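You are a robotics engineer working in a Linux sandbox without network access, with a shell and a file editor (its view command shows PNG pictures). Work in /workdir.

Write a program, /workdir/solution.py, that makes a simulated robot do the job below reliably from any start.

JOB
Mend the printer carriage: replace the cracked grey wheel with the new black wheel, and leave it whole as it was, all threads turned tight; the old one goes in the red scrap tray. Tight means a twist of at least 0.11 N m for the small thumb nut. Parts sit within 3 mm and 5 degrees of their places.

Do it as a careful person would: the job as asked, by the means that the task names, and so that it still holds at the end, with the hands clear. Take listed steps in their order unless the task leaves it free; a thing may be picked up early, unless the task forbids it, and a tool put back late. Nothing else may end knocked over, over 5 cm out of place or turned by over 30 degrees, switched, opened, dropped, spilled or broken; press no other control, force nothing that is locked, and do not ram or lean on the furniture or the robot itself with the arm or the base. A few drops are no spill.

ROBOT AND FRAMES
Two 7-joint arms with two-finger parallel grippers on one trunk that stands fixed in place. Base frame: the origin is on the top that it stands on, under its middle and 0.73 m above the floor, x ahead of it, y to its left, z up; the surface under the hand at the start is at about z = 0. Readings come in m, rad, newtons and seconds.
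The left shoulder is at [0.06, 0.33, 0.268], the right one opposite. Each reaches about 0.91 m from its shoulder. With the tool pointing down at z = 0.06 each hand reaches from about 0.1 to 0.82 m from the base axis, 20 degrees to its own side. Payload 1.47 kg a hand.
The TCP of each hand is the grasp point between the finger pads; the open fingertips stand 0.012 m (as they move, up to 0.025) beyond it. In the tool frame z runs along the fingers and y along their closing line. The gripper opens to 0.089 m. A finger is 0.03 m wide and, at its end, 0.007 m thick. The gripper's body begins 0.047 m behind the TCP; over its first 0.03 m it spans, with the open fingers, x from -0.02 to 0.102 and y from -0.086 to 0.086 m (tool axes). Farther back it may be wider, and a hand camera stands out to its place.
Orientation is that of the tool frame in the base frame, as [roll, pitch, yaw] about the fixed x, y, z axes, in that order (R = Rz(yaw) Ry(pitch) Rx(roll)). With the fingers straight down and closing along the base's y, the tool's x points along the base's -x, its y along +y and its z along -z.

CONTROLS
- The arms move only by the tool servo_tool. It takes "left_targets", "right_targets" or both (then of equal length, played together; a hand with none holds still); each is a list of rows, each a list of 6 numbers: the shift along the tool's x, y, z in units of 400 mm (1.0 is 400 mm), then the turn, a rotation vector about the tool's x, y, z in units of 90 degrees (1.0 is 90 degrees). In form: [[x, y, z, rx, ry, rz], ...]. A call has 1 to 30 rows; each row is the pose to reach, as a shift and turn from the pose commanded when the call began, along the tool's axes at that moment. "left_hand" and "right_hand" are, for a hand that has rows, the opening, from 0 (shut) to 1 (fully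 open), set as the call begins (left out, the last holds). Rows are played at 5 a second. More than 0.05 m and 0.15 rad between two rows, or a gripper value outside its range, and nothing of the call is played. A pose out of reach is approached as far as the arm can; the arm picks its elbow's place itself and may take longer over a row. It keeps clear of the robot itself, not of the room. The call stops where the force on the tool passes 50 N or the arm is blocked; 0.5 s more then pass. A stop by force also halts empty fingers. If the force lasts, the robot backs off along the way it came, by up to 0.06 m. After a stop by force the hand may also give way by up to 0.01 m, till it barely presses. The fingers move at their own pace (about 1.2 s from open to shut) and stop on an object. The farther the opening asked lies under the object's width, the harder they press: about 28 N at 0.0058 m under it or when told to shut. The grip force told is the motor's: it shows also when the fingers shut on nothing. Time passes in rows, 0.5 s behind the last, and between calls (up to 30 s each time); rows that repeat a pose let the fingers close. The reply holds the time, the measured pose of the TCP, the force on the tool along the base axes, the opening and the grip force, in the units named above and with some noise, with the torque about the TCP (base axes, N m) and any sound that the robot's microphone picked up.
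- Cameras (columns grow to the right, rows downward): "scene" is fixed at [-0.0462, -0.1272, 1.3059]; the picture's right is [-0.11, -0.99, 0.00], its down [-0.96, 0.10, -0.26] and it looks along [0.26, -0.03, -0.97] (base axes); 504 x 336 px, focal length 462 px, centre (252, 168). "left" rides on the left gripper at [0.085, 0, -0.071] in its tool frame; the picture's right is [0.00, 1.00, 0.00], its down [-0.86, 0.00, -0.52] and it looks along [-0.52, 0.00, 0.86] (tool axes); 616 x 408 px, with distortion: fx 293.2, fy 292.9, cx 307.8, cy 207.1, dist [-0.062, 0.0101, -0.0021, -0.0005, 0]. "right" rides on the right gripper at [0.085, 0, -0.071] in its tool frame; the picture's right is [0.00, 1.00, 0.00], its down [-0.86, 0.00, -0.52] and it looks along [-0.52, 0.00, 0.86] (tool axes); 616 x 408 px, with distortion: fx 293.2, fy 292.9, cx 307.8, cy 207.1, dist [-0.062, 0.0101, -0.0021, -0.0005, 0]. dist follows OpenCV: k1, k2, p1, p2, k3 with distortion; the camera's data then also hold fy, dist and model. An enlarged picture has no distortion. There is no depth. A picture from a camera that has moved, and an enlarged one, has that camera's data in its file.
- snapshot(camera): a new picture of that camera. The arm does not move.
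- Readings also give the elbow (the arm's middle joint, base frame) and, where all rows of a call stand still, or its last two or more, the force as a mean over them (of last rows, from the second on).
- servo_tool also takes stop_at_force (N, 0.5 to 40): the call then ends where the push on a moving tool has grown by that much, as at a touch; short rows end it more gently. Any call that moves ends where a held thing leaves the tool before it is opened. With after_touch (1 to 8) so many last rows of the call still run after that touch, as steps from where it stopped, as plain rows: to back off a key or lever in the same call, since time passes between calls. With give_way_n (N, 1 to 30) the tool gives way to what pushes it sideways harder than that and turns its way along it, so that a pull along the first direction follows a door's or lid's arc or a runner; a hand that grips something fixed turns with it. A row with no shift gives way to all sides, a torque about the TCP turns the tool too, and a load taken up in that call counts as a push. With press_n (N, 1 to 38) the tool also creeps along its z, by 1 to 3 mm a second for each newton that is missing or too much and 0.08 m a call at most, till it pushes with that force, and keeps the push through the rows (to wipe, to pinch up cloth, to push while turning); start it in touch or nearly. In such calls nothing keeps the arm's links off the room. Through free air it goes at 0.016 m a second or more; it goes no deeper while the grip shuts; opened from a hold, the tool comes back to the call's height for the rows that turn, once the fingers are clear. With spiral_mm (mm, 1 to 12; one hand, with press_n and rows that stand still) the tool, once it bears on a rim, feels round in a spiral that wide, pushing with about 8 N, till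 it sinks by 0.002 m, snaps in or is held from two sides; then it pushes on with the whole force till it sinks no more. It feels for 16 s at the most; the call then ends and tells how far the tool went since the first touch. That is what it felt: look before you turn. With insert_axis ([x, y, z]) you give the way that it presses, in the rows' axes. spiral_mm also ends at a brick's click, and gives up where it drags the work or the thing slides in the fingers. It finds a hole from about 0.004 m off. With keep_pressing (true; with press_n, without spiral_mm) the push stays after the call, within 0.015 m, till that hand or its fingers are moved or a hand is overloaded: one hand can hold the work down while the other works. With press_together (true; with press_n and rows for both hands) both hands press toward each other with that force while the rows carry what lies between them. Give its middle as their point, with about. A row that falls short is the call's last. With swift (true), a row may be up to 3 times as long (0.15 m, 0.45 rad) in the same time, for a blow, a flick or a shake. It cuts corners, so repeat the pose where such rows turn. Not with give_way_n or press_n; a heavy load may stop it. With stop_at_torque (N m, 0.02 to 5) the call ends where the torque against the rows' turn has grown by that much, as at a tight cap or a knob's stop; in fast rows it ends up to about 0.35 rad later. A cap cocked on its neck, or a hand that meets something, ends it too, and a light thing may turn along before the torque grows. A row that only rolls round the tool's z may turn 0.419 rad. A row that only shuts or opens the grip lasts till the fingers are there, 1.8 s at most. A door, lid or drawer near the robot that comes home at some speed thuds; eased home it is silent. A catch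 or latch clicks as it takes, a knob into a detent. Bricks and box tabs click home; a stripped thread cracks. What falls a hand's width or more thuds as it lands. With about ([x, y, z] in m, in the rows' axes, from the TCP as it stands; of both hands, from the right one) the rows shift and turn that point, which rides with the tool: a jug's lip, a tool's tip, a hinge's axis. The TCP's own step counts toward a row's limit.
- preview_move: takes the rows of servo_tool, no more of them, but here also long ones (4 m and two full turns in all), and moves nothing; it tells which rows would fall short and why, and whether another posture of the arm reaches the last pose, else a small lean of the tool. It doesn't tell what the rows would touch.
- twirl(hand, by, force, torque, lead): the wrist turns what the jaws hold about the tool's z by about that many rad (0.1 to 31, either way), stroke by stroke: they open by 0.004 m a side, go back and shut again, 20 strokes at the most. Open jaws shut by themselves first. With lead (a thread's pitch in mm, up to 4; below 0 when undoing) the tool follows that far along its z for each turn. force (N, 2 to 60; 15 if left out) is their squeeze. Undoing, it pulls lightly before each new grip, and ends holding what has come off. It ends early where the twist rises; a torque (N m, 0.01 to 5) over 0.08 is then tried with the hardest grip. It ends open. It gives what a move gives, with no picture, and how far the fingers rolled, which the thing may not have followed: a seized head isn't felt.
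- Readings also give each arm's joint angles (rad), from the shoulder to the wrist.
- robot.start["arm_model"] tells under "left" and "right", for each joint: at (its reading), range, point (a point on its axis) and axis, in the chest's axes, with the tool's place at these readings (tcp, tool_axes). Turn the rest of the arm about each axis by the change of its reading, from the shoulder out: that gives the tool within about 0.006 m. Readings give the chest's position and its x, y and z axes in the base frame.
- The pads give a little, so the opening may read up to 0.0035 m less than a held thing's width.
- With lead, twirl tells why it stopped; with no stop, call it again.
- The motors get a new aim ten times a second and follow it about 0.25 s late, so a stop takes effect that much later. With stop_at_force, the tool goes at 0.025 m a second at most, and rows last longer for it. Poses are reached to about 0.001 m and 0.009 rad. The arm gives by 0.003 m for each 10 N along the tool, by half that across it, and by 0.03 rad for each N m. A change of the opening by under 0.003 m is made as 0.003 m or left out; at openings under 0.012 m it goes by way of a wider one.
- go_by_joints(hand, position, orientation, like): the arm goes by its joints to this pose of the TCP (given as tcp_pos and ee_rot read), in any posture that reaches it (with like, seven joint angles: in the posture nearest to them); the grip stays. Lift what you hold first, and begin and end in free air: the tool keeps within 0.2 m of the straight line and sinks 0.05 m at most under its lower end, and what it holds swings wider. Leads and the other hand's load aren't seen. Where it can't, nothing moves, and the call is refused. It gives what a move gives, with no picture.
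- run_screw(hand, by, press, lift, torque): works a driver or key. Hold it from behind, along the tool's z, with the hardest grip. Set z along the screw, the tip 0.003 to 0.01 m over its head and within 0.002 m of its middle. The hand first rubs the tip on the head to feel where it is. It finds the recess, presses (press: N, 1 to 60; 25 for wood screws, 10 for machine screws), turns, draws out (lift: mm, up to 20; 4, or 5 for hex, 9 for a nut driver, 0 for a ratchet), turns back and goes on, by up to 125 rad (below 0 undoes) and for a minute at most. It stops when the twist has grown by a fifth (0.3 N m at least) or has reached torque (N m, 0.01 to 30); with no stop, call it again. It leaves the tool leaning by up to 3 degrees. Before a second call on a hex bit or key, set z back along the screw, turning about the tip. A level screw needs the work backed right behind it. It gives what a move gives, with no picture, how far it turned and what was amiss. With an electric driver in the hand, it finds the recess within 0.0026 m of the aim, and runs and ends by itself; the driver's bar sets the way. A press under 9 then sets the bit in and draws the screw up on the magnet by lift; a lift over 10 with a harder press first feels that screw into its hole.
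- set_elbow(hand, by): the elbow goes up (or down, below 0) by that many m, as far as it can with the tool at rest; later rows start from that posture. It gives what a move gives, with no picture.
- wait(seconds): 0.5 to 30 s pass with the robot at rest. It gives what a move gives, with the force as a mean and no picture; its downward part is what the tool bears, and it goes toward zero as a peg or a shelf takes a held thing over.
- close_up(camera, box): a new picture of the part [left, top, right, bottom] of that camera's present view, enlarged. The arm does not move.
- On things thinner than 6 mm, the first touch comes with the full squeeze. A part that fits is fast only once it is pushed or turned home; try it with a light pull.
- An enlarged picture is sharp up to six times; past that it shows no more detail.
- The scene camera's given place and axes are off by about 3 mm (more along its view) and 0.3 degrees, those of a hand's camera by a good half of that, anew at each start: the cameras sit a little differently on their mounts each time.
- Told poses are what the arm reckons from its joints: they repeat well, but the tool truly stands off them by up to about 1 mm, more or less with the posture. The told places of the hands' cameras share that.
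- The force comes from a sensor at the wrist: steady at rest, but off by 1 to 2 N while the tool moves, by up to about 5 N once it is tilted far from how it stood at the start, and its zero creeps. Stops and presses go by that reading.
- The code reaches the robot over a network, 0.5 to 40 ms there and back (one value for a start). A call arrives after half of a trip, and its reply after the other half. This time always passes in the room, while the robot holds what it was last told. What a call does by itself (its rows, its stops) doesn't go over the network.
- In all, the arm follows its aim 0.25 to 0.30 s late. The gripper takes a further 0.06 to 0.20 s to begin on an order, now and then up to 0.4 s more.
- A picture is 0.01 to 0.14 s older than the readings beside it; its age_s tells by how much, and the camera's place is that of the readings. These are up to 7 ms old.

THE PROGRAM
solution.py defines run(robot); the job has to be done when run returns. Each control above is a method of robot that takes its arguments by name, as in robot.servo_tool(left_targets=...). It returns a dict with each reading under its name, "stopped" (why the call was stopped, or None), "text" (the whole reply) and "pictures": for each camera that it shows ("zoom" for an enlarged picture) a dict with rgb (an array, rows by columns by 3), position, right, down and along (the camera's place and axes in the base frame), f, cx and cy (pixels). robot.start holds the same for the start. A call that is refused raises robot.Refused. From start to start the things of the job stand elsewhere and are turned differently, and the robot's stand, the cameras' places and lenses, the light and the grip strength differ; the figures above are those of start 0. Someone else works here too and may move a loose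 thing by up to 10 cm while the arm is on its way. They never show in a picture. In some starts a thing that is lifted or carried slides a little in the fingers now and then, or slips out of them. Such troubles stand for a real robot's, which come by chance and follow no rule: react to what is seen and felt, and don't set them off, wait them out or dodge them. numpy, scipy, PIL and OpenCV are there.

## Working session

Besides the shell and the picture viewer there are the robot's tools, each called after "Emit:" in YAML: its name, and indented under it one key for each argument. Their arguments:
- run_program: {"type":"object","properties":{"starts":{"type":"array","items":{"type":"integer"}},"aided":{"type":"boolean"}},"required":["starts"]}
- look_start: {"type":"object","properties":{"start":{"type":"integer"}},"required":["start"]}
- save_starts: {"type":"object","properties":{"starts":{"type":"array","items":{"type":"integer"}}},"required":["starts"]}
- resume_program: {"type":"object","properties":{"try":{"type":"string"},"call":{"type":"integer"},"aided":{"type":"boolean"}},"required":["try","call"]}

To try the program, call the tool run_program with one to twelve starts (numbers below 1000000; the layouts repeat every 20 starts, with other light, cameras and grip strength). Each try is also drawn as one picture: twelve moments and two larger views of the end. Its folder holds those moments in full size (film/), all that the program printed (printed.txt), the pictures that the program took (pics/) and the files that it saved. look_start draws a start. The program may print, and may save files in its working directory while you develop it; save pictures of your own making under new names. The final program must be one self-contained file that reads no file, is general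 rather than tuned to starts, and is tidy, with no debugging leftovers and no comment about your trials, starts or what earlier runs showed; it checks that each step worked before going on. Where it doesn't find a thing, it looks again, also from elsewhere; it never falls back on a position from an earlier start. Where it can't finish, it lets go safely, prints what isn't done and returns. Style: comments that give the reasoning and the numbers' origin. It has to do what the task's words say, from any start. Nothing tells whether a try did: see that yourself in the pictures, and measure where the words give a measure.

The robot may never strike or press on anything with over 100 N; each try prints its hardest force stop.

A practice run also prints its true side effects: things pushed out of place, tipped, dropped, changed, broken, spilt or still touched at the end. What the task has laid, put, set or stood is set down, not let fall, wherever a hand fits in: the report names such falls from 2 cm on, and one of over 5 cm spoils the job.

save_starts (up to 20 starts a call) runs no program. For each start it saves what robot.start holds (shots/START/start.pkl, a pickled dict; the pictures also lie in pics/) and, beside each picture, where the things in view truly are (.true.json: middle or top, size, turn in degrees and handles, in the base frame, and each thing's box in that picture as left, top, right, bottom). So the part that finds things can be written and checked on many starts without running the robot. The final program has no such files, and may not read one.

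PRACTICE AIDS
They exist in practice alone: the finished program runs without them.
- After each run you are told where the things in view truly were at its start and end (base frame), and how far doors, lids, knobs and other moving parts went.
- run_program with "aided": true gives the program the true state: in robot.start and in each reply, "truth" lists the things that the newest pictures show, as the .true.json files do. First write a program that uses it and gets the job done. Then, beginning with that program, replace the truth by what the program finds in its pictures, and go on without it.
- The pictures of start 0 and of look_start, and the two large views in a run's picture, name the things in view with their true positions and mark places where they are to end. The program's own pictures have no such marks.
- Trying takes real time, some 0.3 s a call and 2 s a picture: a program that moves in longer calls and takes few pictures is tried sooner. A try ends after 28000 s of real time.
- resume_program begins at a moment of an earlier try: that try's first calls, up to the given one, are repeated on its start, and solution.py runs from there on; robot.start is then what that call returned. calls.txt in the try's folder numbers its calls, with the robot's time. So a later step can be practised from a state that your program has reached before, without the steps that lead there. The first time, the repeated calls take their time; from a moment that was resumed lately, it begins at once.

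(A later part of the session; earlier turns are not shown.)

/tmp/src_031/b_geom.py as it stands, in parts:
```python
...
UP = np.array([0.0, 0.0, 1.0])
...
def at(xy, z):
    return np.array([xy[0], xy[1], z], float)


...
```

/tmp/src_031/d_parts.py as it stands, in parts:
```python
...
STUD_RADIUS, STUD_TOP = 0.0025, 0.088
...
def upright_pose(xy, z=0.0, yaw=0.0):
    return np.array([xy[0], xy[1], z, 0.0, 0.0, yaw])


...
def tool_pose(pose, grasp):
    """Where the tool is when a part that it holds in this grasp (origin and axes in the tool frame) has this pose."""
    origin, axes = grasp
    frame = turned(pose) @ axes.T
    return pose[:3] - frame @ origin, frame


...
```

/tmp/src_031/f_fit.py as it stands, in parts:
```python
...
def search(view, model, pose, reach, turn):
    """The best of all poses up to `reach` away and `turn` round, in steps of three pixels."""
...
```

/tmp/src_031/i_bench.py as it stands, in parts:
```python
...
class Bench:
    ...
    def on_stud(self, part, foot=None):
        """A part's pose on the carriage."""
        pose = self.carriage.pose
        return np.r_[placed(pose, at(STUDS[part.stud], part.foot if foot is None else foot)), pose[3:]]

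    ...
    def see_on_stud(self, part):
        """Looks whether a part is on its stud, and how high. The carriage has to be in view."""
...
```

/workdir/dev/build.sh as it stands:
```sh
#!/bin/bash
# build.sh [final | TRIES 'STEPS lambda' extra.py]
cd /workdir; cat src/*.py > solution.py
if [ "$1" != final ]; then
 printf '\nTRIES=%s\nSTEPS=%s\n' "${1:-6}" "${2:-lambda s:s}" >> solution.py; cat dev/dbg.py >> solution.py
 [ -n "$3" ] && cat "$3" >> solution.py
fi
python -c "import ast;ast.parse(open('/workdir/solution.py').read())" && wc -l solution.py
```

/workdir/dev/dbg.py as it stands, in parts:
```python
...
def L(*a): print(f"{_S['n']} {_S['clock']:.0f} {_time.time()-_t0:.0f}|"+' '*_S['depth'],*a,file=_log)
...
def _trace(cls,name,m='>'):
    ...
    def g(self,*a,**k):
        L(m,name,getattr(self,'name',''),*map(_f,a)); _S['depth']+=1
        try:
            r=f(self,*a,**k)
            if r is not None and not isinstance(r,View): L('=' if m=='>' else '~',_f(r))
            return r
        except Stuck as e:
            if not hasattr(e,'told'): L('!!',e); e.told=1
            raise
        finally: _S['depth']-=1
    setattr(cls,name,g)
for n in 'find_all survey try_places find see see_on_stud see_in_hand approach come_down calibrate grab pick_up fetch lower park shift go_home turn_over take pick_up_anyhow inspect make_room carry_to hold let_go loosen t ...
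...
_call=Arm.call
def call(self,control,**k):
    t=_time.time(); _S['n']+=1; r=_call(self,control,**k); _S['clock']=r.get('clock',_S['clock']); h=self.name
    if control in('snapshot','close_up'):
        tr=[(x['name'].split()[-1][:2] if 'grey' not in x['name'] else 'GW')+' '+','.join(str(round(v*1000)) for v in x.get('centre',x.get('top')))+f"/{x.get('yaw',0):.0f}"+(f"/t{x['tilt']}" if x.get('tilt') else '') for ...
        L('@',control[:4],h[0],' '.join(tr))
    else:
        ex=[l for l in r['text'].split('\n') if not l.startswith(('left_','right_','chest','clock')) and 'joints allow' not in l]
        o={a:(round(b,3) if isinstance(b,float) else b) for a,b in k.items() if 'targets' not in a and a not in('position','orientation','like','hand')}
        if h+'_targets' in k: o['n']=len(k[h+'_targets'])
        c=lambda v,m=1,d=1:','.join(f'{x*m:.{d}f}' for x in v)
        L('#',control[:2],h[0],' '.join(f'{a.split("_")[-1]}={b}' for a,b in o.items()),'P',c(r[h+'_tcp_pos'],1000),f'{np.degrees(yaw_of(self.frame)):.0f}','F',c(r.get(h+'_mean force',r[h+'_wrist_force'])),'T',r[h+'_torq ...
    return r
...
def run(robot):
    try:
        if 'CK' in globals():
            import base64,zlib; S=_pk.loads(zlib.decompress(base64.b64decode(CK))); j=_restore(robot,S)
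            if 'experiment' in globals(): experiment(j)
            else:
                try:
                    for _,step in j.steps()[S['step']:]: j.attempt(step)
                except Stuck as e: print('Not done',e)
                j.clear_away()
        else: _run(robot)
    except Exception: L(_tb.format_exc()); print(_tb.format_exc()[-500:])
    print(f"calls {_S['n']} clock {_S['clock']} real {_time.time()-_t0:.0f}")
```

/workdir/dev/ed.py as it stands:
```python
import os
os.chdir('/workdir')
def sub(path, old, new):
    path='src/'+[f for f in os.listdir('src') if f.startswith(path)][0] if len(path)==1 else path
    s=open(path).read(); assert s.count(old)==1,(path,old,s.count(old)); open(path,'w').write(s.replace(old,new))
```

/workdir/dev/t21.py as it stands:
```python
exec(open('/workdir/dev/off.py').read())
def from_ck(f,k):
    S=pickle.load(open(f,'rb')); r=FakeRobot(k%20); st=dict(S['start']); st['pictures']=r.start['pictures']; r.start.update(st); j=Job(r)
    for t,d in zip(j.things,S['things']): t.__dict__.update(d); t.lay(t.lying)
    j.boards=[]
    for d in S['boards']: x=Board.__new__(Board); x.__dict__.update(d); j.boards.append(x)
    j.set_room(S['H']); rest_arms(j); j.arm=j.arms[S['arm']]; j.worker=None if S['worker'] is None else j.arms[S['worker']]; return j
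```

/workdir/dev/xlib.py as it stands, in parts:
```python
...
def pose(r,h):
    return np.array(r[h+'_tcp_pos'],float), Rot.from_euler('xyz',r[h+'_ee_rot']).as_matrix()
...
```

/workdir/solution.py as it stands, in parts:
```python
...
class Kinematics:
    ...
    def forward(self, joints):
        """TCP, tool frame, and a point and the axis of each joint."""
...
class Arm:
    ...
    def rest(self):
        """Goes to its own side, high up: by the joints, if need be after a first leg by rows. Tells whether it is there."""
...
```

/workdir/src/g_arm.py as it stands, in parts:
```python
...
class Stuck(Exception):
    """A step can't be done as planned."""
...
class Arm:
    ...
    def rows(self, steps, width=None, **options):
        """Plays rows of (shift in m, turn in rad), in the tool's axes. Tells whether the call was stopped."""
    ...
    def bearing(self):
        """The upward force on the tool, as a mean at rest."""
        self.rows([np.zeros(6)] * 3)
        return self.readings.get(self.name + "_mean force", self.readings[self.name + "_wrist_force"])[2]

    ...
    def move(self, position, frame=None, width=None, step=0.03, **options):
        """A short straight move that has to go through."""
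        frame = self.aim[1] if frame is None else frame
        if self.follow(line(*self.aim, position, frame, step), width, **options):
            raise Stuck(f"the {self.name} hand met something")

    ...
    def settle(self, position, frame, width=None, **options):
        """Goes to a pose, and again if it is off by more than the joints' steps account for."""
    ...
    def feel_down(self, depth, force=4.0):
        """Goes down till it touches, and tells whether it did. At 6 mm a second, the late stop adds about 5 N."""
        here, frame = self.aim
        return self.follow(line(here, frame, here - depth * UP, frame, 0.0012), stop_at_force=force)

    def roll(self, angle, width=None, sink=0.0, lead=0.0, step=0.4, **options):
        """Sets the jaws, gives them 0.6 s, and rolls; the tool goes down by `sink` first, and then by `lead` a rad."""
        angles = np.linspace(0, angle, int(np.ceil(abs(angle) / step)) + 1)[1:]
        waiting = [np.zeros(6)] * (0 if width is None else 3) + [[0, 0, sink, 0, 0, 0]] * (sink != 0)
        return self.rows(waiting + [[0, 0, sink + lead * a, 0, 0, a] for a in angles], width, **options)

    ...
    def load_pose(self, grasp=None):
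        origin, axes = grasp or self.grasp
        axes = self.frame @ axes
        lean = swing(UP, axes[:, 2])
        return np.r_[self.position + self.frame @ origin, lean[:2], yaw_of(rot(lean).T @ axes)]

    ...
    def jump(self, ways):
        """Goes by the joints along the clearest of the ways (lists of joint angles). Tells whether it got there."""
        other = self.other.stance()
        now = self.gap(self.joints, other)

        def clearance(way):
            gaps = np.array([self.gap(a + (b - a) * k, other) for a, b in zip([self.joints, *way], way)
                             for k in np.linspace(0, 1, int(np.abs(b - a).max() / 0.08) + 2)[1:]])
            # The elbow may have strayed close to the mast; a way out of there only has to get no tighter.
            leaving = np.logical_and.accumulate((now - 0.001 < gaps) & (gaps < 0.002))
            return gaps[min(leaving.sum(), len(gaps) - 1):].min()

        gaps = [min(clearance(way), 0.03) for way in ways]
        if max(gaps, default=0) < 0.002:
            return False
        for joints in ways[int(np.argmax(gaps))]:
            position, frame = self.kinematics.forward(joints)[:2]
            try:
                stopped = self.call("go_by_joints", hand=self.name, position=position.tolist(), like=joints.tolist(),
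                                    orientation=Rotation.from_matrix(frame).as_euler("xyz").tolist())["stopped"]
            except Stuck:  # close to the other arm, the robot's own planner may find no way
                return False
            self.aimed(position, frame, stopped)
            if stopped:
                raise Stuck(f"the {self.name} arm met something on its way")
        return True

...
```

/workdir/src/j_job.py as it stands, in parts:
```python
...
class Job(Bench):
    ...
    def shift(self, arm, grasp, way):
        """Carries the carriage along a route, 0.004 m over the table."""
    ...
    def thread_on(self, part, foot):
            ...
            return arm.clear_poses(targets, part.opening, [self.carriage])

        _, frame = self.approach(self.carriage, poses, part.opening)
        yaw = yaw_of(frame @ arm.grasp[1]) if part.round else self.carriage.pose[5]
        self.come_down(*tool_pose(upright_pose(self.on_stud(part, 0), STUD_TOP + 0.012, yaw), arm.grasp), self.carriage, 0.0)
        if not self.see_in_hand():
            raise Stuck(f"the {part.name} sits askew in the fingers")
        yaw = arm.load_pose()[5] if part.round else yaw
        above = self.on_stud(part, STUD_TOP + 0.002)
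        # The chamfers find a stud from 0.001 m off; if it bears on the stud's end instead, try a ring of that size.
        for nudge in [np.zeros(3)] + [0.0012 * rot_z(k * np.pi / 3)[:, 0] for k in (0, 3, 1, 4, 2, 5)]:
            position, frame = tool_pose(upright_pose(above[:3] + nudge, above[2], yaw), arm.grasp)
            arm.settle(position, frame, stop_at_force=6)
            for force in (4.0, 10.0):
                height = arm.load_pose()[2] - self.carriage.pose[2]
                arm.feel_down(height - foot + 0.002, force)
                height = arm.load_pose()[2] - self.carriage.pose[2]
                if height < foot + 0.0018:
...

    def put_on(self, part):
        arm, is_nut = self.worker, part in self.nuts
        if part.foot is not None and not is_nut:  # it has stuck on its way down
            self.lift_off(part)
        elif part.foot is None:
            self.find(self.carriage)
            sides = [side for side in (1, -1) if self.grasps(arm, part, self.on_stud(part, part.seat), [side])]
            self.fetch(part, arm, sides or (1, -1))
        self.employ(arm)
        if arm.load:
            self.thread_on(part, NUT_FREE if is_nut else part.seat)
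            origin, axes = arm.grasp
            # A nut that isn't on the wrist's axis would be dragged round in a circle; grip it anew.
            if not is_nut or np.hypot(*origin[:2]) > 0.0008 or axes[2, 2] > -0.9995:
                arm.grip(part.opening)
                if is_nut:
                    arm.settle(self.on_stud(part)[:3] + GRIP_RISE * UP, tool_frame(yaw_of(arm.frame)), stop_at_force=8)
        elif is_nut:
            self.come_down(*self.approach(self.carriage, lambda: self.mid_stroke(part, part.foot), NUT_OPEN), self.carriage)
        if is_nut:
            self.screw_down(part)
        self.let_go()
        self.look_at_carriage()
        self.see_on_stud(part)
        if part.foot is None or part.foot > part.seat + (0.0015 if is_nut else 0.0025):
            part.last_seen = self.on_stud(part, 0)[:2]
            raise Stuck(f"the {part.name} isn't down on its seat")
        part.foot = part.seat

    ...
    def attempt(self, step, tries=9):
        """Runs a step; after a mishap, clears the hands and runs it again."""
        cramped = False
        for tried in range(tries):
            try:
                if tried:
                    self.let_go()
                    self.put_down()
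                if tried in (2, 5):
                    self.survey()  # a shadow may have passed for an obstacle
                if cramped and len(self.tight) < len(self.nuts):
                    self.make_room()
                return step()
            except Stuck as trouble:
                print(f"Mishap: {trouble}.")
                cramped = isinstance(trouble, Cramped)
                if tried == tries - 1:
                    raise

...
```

```bash
cd /workdir; python - <<'E'
exec(open('/workdir/dev/ed.py').read())
s=open('src/j_job.py').read()
a=s.index("        above = self.on_stud(part, STUD_TOP + 0.002)\n"); b=s.index("    def put_on(self, part):")
s=s[:a]+'''        position, frame = tool_pose(upright_pose(self.on_stud(part, 0), STUD_TOP + 0.002, yaw), arm.grasp)
        arm.settle(position, frame, stop_at_force=6)
        arm.feel_down(STUD_TOP + 0.004 - foot)
        # A part's height in the fingers is known to 0.002 m; a nut has only 0.0065 m to go, the others 0.024 and more.
        low = self.carriage.pose[2] + foot + (0.002 if part in self.nuts else 0.004)
        if arm.load_pose()[2] > low and arm.feel_in() > low:
            arm.move(at(arm.position, position[2]), step=0.004)
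            raise Stuck(f"the {part.name} doesn't go over its stud")
        # The stud may have been drawn along a little; it is where the part is.
        self.carriage.pose = self.carriage.pose + np.r_[(arm.load_pose() - self.on_stud(part, 0))[:2], np.zeros(4)]
        arm.load, part.foot = None, foot

'''+s[b:]
open('src/j_job.py','w').write(s)
sub('g','''    def roll(self, angle,''','''    def feel_in(self):
        """Works the load onto a stud that it bears on, from up to 0.003 m off. Tells how low the load got."""
        self.rows([np.zeros(6)] * 3, press_n=8, spiral_mm=3)
        height, self.aim = self.load_pose()[2], (self.position, self.frame)
        self.shift(0.0003 * max(self.bearing(), 0) * UP)  # the arm gives that much for each newton that it still pushes with
        return height

    def roll(self, angle,''')
sub('j',"part.foot > part.seat + (0.0015 if is_nut else 0.0025):","part.foot > part.seat + (0.0015 if is_nut else 0.005):")
sub('j',"""        self.see_on_stud(part)
        if part.foot is None or""","""        self.see_on_stud(part)
        # Heights are seen to 0.003 m, less for a nut among its neighbours; the nuts press home what lies a little high.
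        if part.foot is None or""")
E
for k in 52 59; do n=$(grep "didn't shut" runs/031_start$k/log.txt | cut -d' ' -f1); python dev/lg.py 031 $k $((n-9)) $((n+1)) -v -t | cut -c1-200; done; grep -h -A6 '> see_on_stud  thumb' runs/03[01]_*/log.txt | grep ' fit ' | awk 'NR%2==0' | sed -E 's/.*fit [-0-9.]+,[-0-9.]+,([0-9.]+) .* s /\1\//' | tr '\n' ' '
```

```text
459 # se l n=2 P 376.5,-47.2,170.7 -60 F -0.1,1.1,0.7 T 0.0 w 0.0349  
460 @ clos l he 385,-40,44/-53 wh 376,-47,59/-49 wh 394,1,59/-53 pl 393,-34,70/-53 nu 376,-47,84/17 nu 319,-141,7/70 nu 261,-21,7/109 GW 309,-269,9/-70 tr 310,-269,4/146 tr 310,-269,12/146
460 fit 376.6,-46.5,76.9 -53.4 d 0.5,0.6,0.0,0.0,0.0,0.0 s 1.00
460 fit 376.7,-46.7,77.4 -53.4 d 0.6,0.4,0.0,0.0,0.0,0.0 s 0.97
460 > put_on  thumb nut 2
460 > fetch  thumb nut 2 left <2>
460 > take  thumb nut 2 left <2> (0.0000, 0.0000)
460 > pick_up  thumb nut 2 left <2> (0.0000, 0.0000)
461 # se l hand=0.382 n=4 P 320.2,-141.2,170.6 -75 F -0.3,0.3,0.5 T 0.02 w 0.0349  
462 # se l force=8 hand=0.382 n=3 P 319.8,-140.7,89.7 -75 F -0.2,0.5,0.2 T 0.0 w 0.0349  
463 @ clos l he 385,-40,44/-53 wh 376,-47,59/-49 wh 394,1,59/-53 pl 393,-34,70/-53 nu 376,-47,84/17 nu 319,-141,7/70 nu 261,-21,7/109 GW 309,-269,9/-70 tr 310,-269,4/146 tr 310,-269,12/146
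463 fit 319.7,-141.3,1.5 -104.6 d -0.4,-0.6,-0.0,0.0,0.0,0.0 s 1.00
464 # se l force=8 n=1 P 319.4,-141.8,89.9 -75 F -0.3,0.4,0.4 T 0.0 w 0.0349  
465 # se l force=8 n=1 P 319.9,-141.7,64.3 -75 F -0.2,0.6,0.4 T 0.0 w 0.0349  
466 # se l force=8 n=2 P 320.1,-140.8,33.4 -75 F 0.2,0.4,0.2 T -0.01 w 0.0349  
467 # se l force=8 n=1 P 319.3,-141.8,29.5 -75 F 0.3,0.4,0.3 T 0.01 w 0.0349  
467 > grab  thumb nut 2 [ 0.3197 -0.1413  0.0015  0.      0.     -1.8249]
468 # se l hand=0.18 n=1 P 319.8,-141.0,29.5 -75 F 0.2,0.5,0.5 T 0.0 w 0.016  
468 !! the fingers didn't shut on the thumb nut 2
468 > let_go 
469 # se l hand=0.382 n=1 P 319.8,-141.0,29.4 -75 F 0.3,0.5,0.5 T 0.0 w 0.0336  
530 @ clos r he 301,-196,44/-77 wh 290,-198,59/-175 wh 326,-162,59/-78 wh 338,-216,59/-78 pl 311,-194,70/-77 nu 299,-60,7/87 nu 241,-80,7/126 nu 361,-40,7/158 GW 299,-361,9/-105 tr 300,-360,4/-90 tr 3
530 fit 290.2,-198.7,64.0 -77.4 d -0.1,0.2,0.0,0.0,0.0,0.0 s 0.90
530 fit 290.3,-198.7,64.1 -77.4 d -0.1,0.2,0.0,0.0,0.0,0.0 s 0.90
530 > put_on  thumb nut 1
530 > fetch  thumb nut 1 right <2>
530 > take  thumb nut 1 right <2> (0.0000, 0.0000)
530 > pick_up  thumb nut 1 right <2> (0.0000, 0.0000)
531 # se r hand=0.382 n=5 P 299.2,-60.7,169.8 45 F -0.1,0.3,-0.3 T -0.02 w 0.0338  
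532 # se r force=8 hand=0.382 n=3 P 300.5,-60.6,88.0 45 F -0.1,0.1,-0.2 T -0.02 w 0.0338  
533 @ clos r he 301,-196,44/-77 wh 290,-198,59/-175 wh 326,-162,59/-78 wh 338,-216,59/-78 pl 311,-194,70/-77 nu 299,-60,7/87 nu 241,-80,7/126 nu 361,-40,7/158 GW 299,-361,9/-105 tr 300,-360,4/-90 tr 3
533 fit 299.6,-61.0,-0.2 -45.3 d -0.7,-0.2,0.0,0.0,0.0,0.0 s 1.00
534 # se r force=8 n=1 P 299.0,-60.9,87.6 45 F -0.1,0.5,-0.2 T -0.02 w 0.0338  
535 # se r force=8 n=1 P 299.4,-60.5,63.1 45 F 0.1,0.3,-0.3 T -0.02 w 0.0338  
536 # se r force=8 n=2 P 299.5,-61.3,31.7 45 F 0.2,0.4,-0.1 T -0.01 w 0.0338  
537 # se r force=8 n=1 P 300.3,-60.5,28.1 45 F 0.0,0.4,-0.2 T -0.01 w 0.0338  
538 # se r force=8 n=1 P 299.4,-61.5,28.1 45 F -0.1,0.3,-0.2 T -0.01 w 0.0338  
538 > grab  thumb nut 1 [ 0.2996 -0.061  -0.0002  0.      0.     -0.7911]
539 # se r hand=0.18 n=1 P 299.4,-61.5,28.1 45 F -0.0,0.3,-0.2 T -0.01 w 0.016  
539 !! the fingers didn't shut on the thumb nut 1
539 > let_go 
540 # se r hand=0.382 n=1 P 299.4,-61.5,28.1 45 F -0.0,0.3,-0.2 T -0.02 w 0.0338  
77.1/1.00 76.6/0.97 77.6/0.95 77.5/0.96 78.0/1.00 77.2/0.99 77.4/0.95 77.6/1.00 76.9/0.99 77.3/1.00 77.6/0.97 77.8/0.99 78.0/0.92 77.5/0.78 76.8/0.90 77.2/0.96 77.5/0.96 77.3/0.97 77.6/0.99 77.2/1.00 76.6/1.00 77.4/0.97 78.0/0.97 76.1/0.99 78.3/0.92 76.8/0.97 77.0/1.00 77.2/0.93 77.0/0.95 76.6/1.00 76.9/0.97 77.5/0.97 77.0/0.97 76.8/1.00 77.3/0.73 77.7/0.97 
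```

```bash
cd /workdir; python - <<'E'
exec(open('/workdir/dev/ed.py').read())
sub('j',"part.seat + (0.0015 if is_nut else 0.005):","part.seat + (0.0025 if is_nut else 0.005):")
sub('j',"# Heights are seen to 0.003 m, less for a nut among its neighbours; the nuts press home what lies a little high.",
        "# A nut's height is seen to 0.0015 m, the plate's to 0.003 m. Tightening brings down what lies a little high.")
sub('j','''            except Stuck as trouble:
                print(f"Mishap: {trouble}.")''','''            except Exception as trouble:  # also a reckoning that fails: the step starts over from what is seen
                print(f"Mishap: {trouble}.")''')
sub('j','''            except Stuck as trouble:
                print(f"While clearing''','''            except Exception as trouble:
                print(f"While clearing''')
sub('j','''        except Stuck:
            print("Not done''','''        except Exception:
            print("Not done''')
sub('dev/dbg.py','''            raise
        finally: _S['depth']-=1''','''            raise
        except Exception as e:
            if not hasattr(e,'told'): L('!! BUG',_tb.format_exc()[-700:]); print('BUG'); e.told=1
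            raise
        finally: _S['depth']-=1''')
sub('dev/dbg.py','''    t=_time.time(); _S['n']+=1; r=_call(self,control,**k); _S['clock']''','''    t=_time.time()
    try: r=_call(self,control,**k)
    except Stuck as e: L('!! REFUSED',self.name,control,str(e)[:400],np.round(k.get('like',[]),2)); raise
    _S['n']+=1; _S['clock']''')
E
cat > dev/sl.py <<'E'
"""slips: where the hand was, and where the part came to lie"""
import glob,re,sys
import numpy as np
for f in sorted(sum((glob.glob(f'/workdir/runs/{a}*/log.txt') for a in sys.argv[1:]),[])):
    Ls=open(f).read().split('\n')
    for i,l in enumerate(Ls):
        g=re.search(r'!! the (.*) slipped',l)
        if not g: continue
        P=[m for m in Ls[:i] if ' P ' in m][-2:]; P=[np.array(eval(re.search(r' P (\S+)',m)[1])).round() for m in P]
        key={'wheel':'(?:wh|GW)','nut':'nu','plate':'pl'}[[w for w in g[1].split() if not w.isdigit()][-1]]
        step=[re.search(r'> (\w+)',m)[1] for m in Ls[:i] if re.search(r'> (draw_off|park|thread_on|pick_up|lower|scrap|shift|screw_down)',m)][-1]
        before=[m for m in Ls[:i] if '@' in m][-1]; old=set(re.findall(key+r' (\S+)',before))
        after=[m for m in Ls[i:] if '@' in m][:4]; new=[x for m in after for x in re.findall(key+r' (\S+)',m) if x not in old]
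        he=re.search(r'he (\S+)',' '.join(after))
        print(f[14:25],l.split()[0],g[1],step,*[','.join(f'{x:.0f}' for x in p) for p in P],'->',list(dict.fromkeys(new))[:3],'head',he and he[1])
E
python dev/sl.py 02 03
```

```text
020_start24 220 thumb nut 2 park 232,-207,145 300,-160,146 -> ['164,-96,7/-135', '287,-216,84/48'] head 254,-243,44/-10
020_start24 380 back plate pick_up 206,-9,27 205,-8,66 -> ['211,-19,6/30'] head 279,-257,44/28
023_start34 308 thumb nut 1 park 290,-50,69 290,-50,145 -> ['314,-150,7/-16'] head 192,-127,44/-60
025_start34 307 thumb nut 1 pick_up 290,-50,29 293,-47,68 -> ['276,-44,11/36/t90'] head 192,-127,44/-60
026_start34 483 back plate park 268,55,340 279,59,341 -> ['399,-130,21/125/t25'] head 192,-127,44/-60
028_start34 436 thumb nut 2 park 206,96,68 206,96,145 -> ['202,88,11/-139/t90'] head 192,-127,44/-60
029_start43 250 thumb nut 3 park 375,-145,145 363,-27,145 -> ['253,191,11/-39/t90'] head 341,-119,44/-87
029_start43 282 back plate park 375,37,145 375,37,63 -> ['335,13,6/-60'] head 341,-119,44/-86
029_start50 517 thumb nut 2 pick_up 300,-180,28 300,-180,68 -> ['293,-194,11/-25/t90'] head 277,-304,44/-172
029_start50 560 thumb nut 2 pick_up 291,-448,28 287,-452,68 -> ['280,-465,7/-101/t180'] head 277,-304,44/-172
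029_start50 882 thumb nut 3 pick_up 324,-381,28 323,-381,68 -> [] head None
030_start50 193 thumb nut 1 park 311,-190,145 303,-292,144 -> ['173,-415,7/44', '325,-239,84/-118', '272,-223,84/-140'] head 308,-200,44/163
031_start51 271 thumb nut 3 park 235,-29,145 303,-36,145 -> ['287,-37,7/90'] head 206,3,44/-95
031_start59 263 thumb nut 3 park 360,-42,145 360,-41,70 -> ['361,-40,7/158'] head 305,-194,44/-78
```

```bash
cd /workdir; dev/build.sh 9 'lambda s:s'; rm -rf /tmp/src_033; cp -r src /tmp/src_033; python -m pyflakes solution.py 2>/dev/null | head -5; cat > dev/t41.py <<'E'
exec(open('/workdir/dev/t21.py').read())
j=from_ck('/workdir/runs/031_start46/ck47.pkl',46)
j.carriage.pose=np.array([0.2823,-0.1073,0,0,0,-1.87]); r=j.arms[1]
q=np.array([-0.64,-1.19,1.17,2.57,1.04,1.46,0.47]); p,F=r.kinematics.forward(q)[:2]
r.readings['right_joint angles']=q; r.readings['right_tcp_pos']=p; r.readings['right_ee_rot']=Rotation.from_matrix(F).as_euler('xyz'); r.aim=(p,F)
def call(control,**k):
    print(control,np.round(k.get('position'),3),np.round(k.get('like'),2)); return {'stopped':None}
r.call=call; print(r.rest())
E
python dev/t41.py
```

```text
2410 solution.py
go_by_joints [ 0.33 -0.2   0.41] [ 0.45 -0.55  0.    2.02  0.    1.67  2.02]
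go_by_joints [ 0.33 -0.49  0.36] [-0.53 -0.55  0.    2.17  0.    1.52  1.04]
True
```

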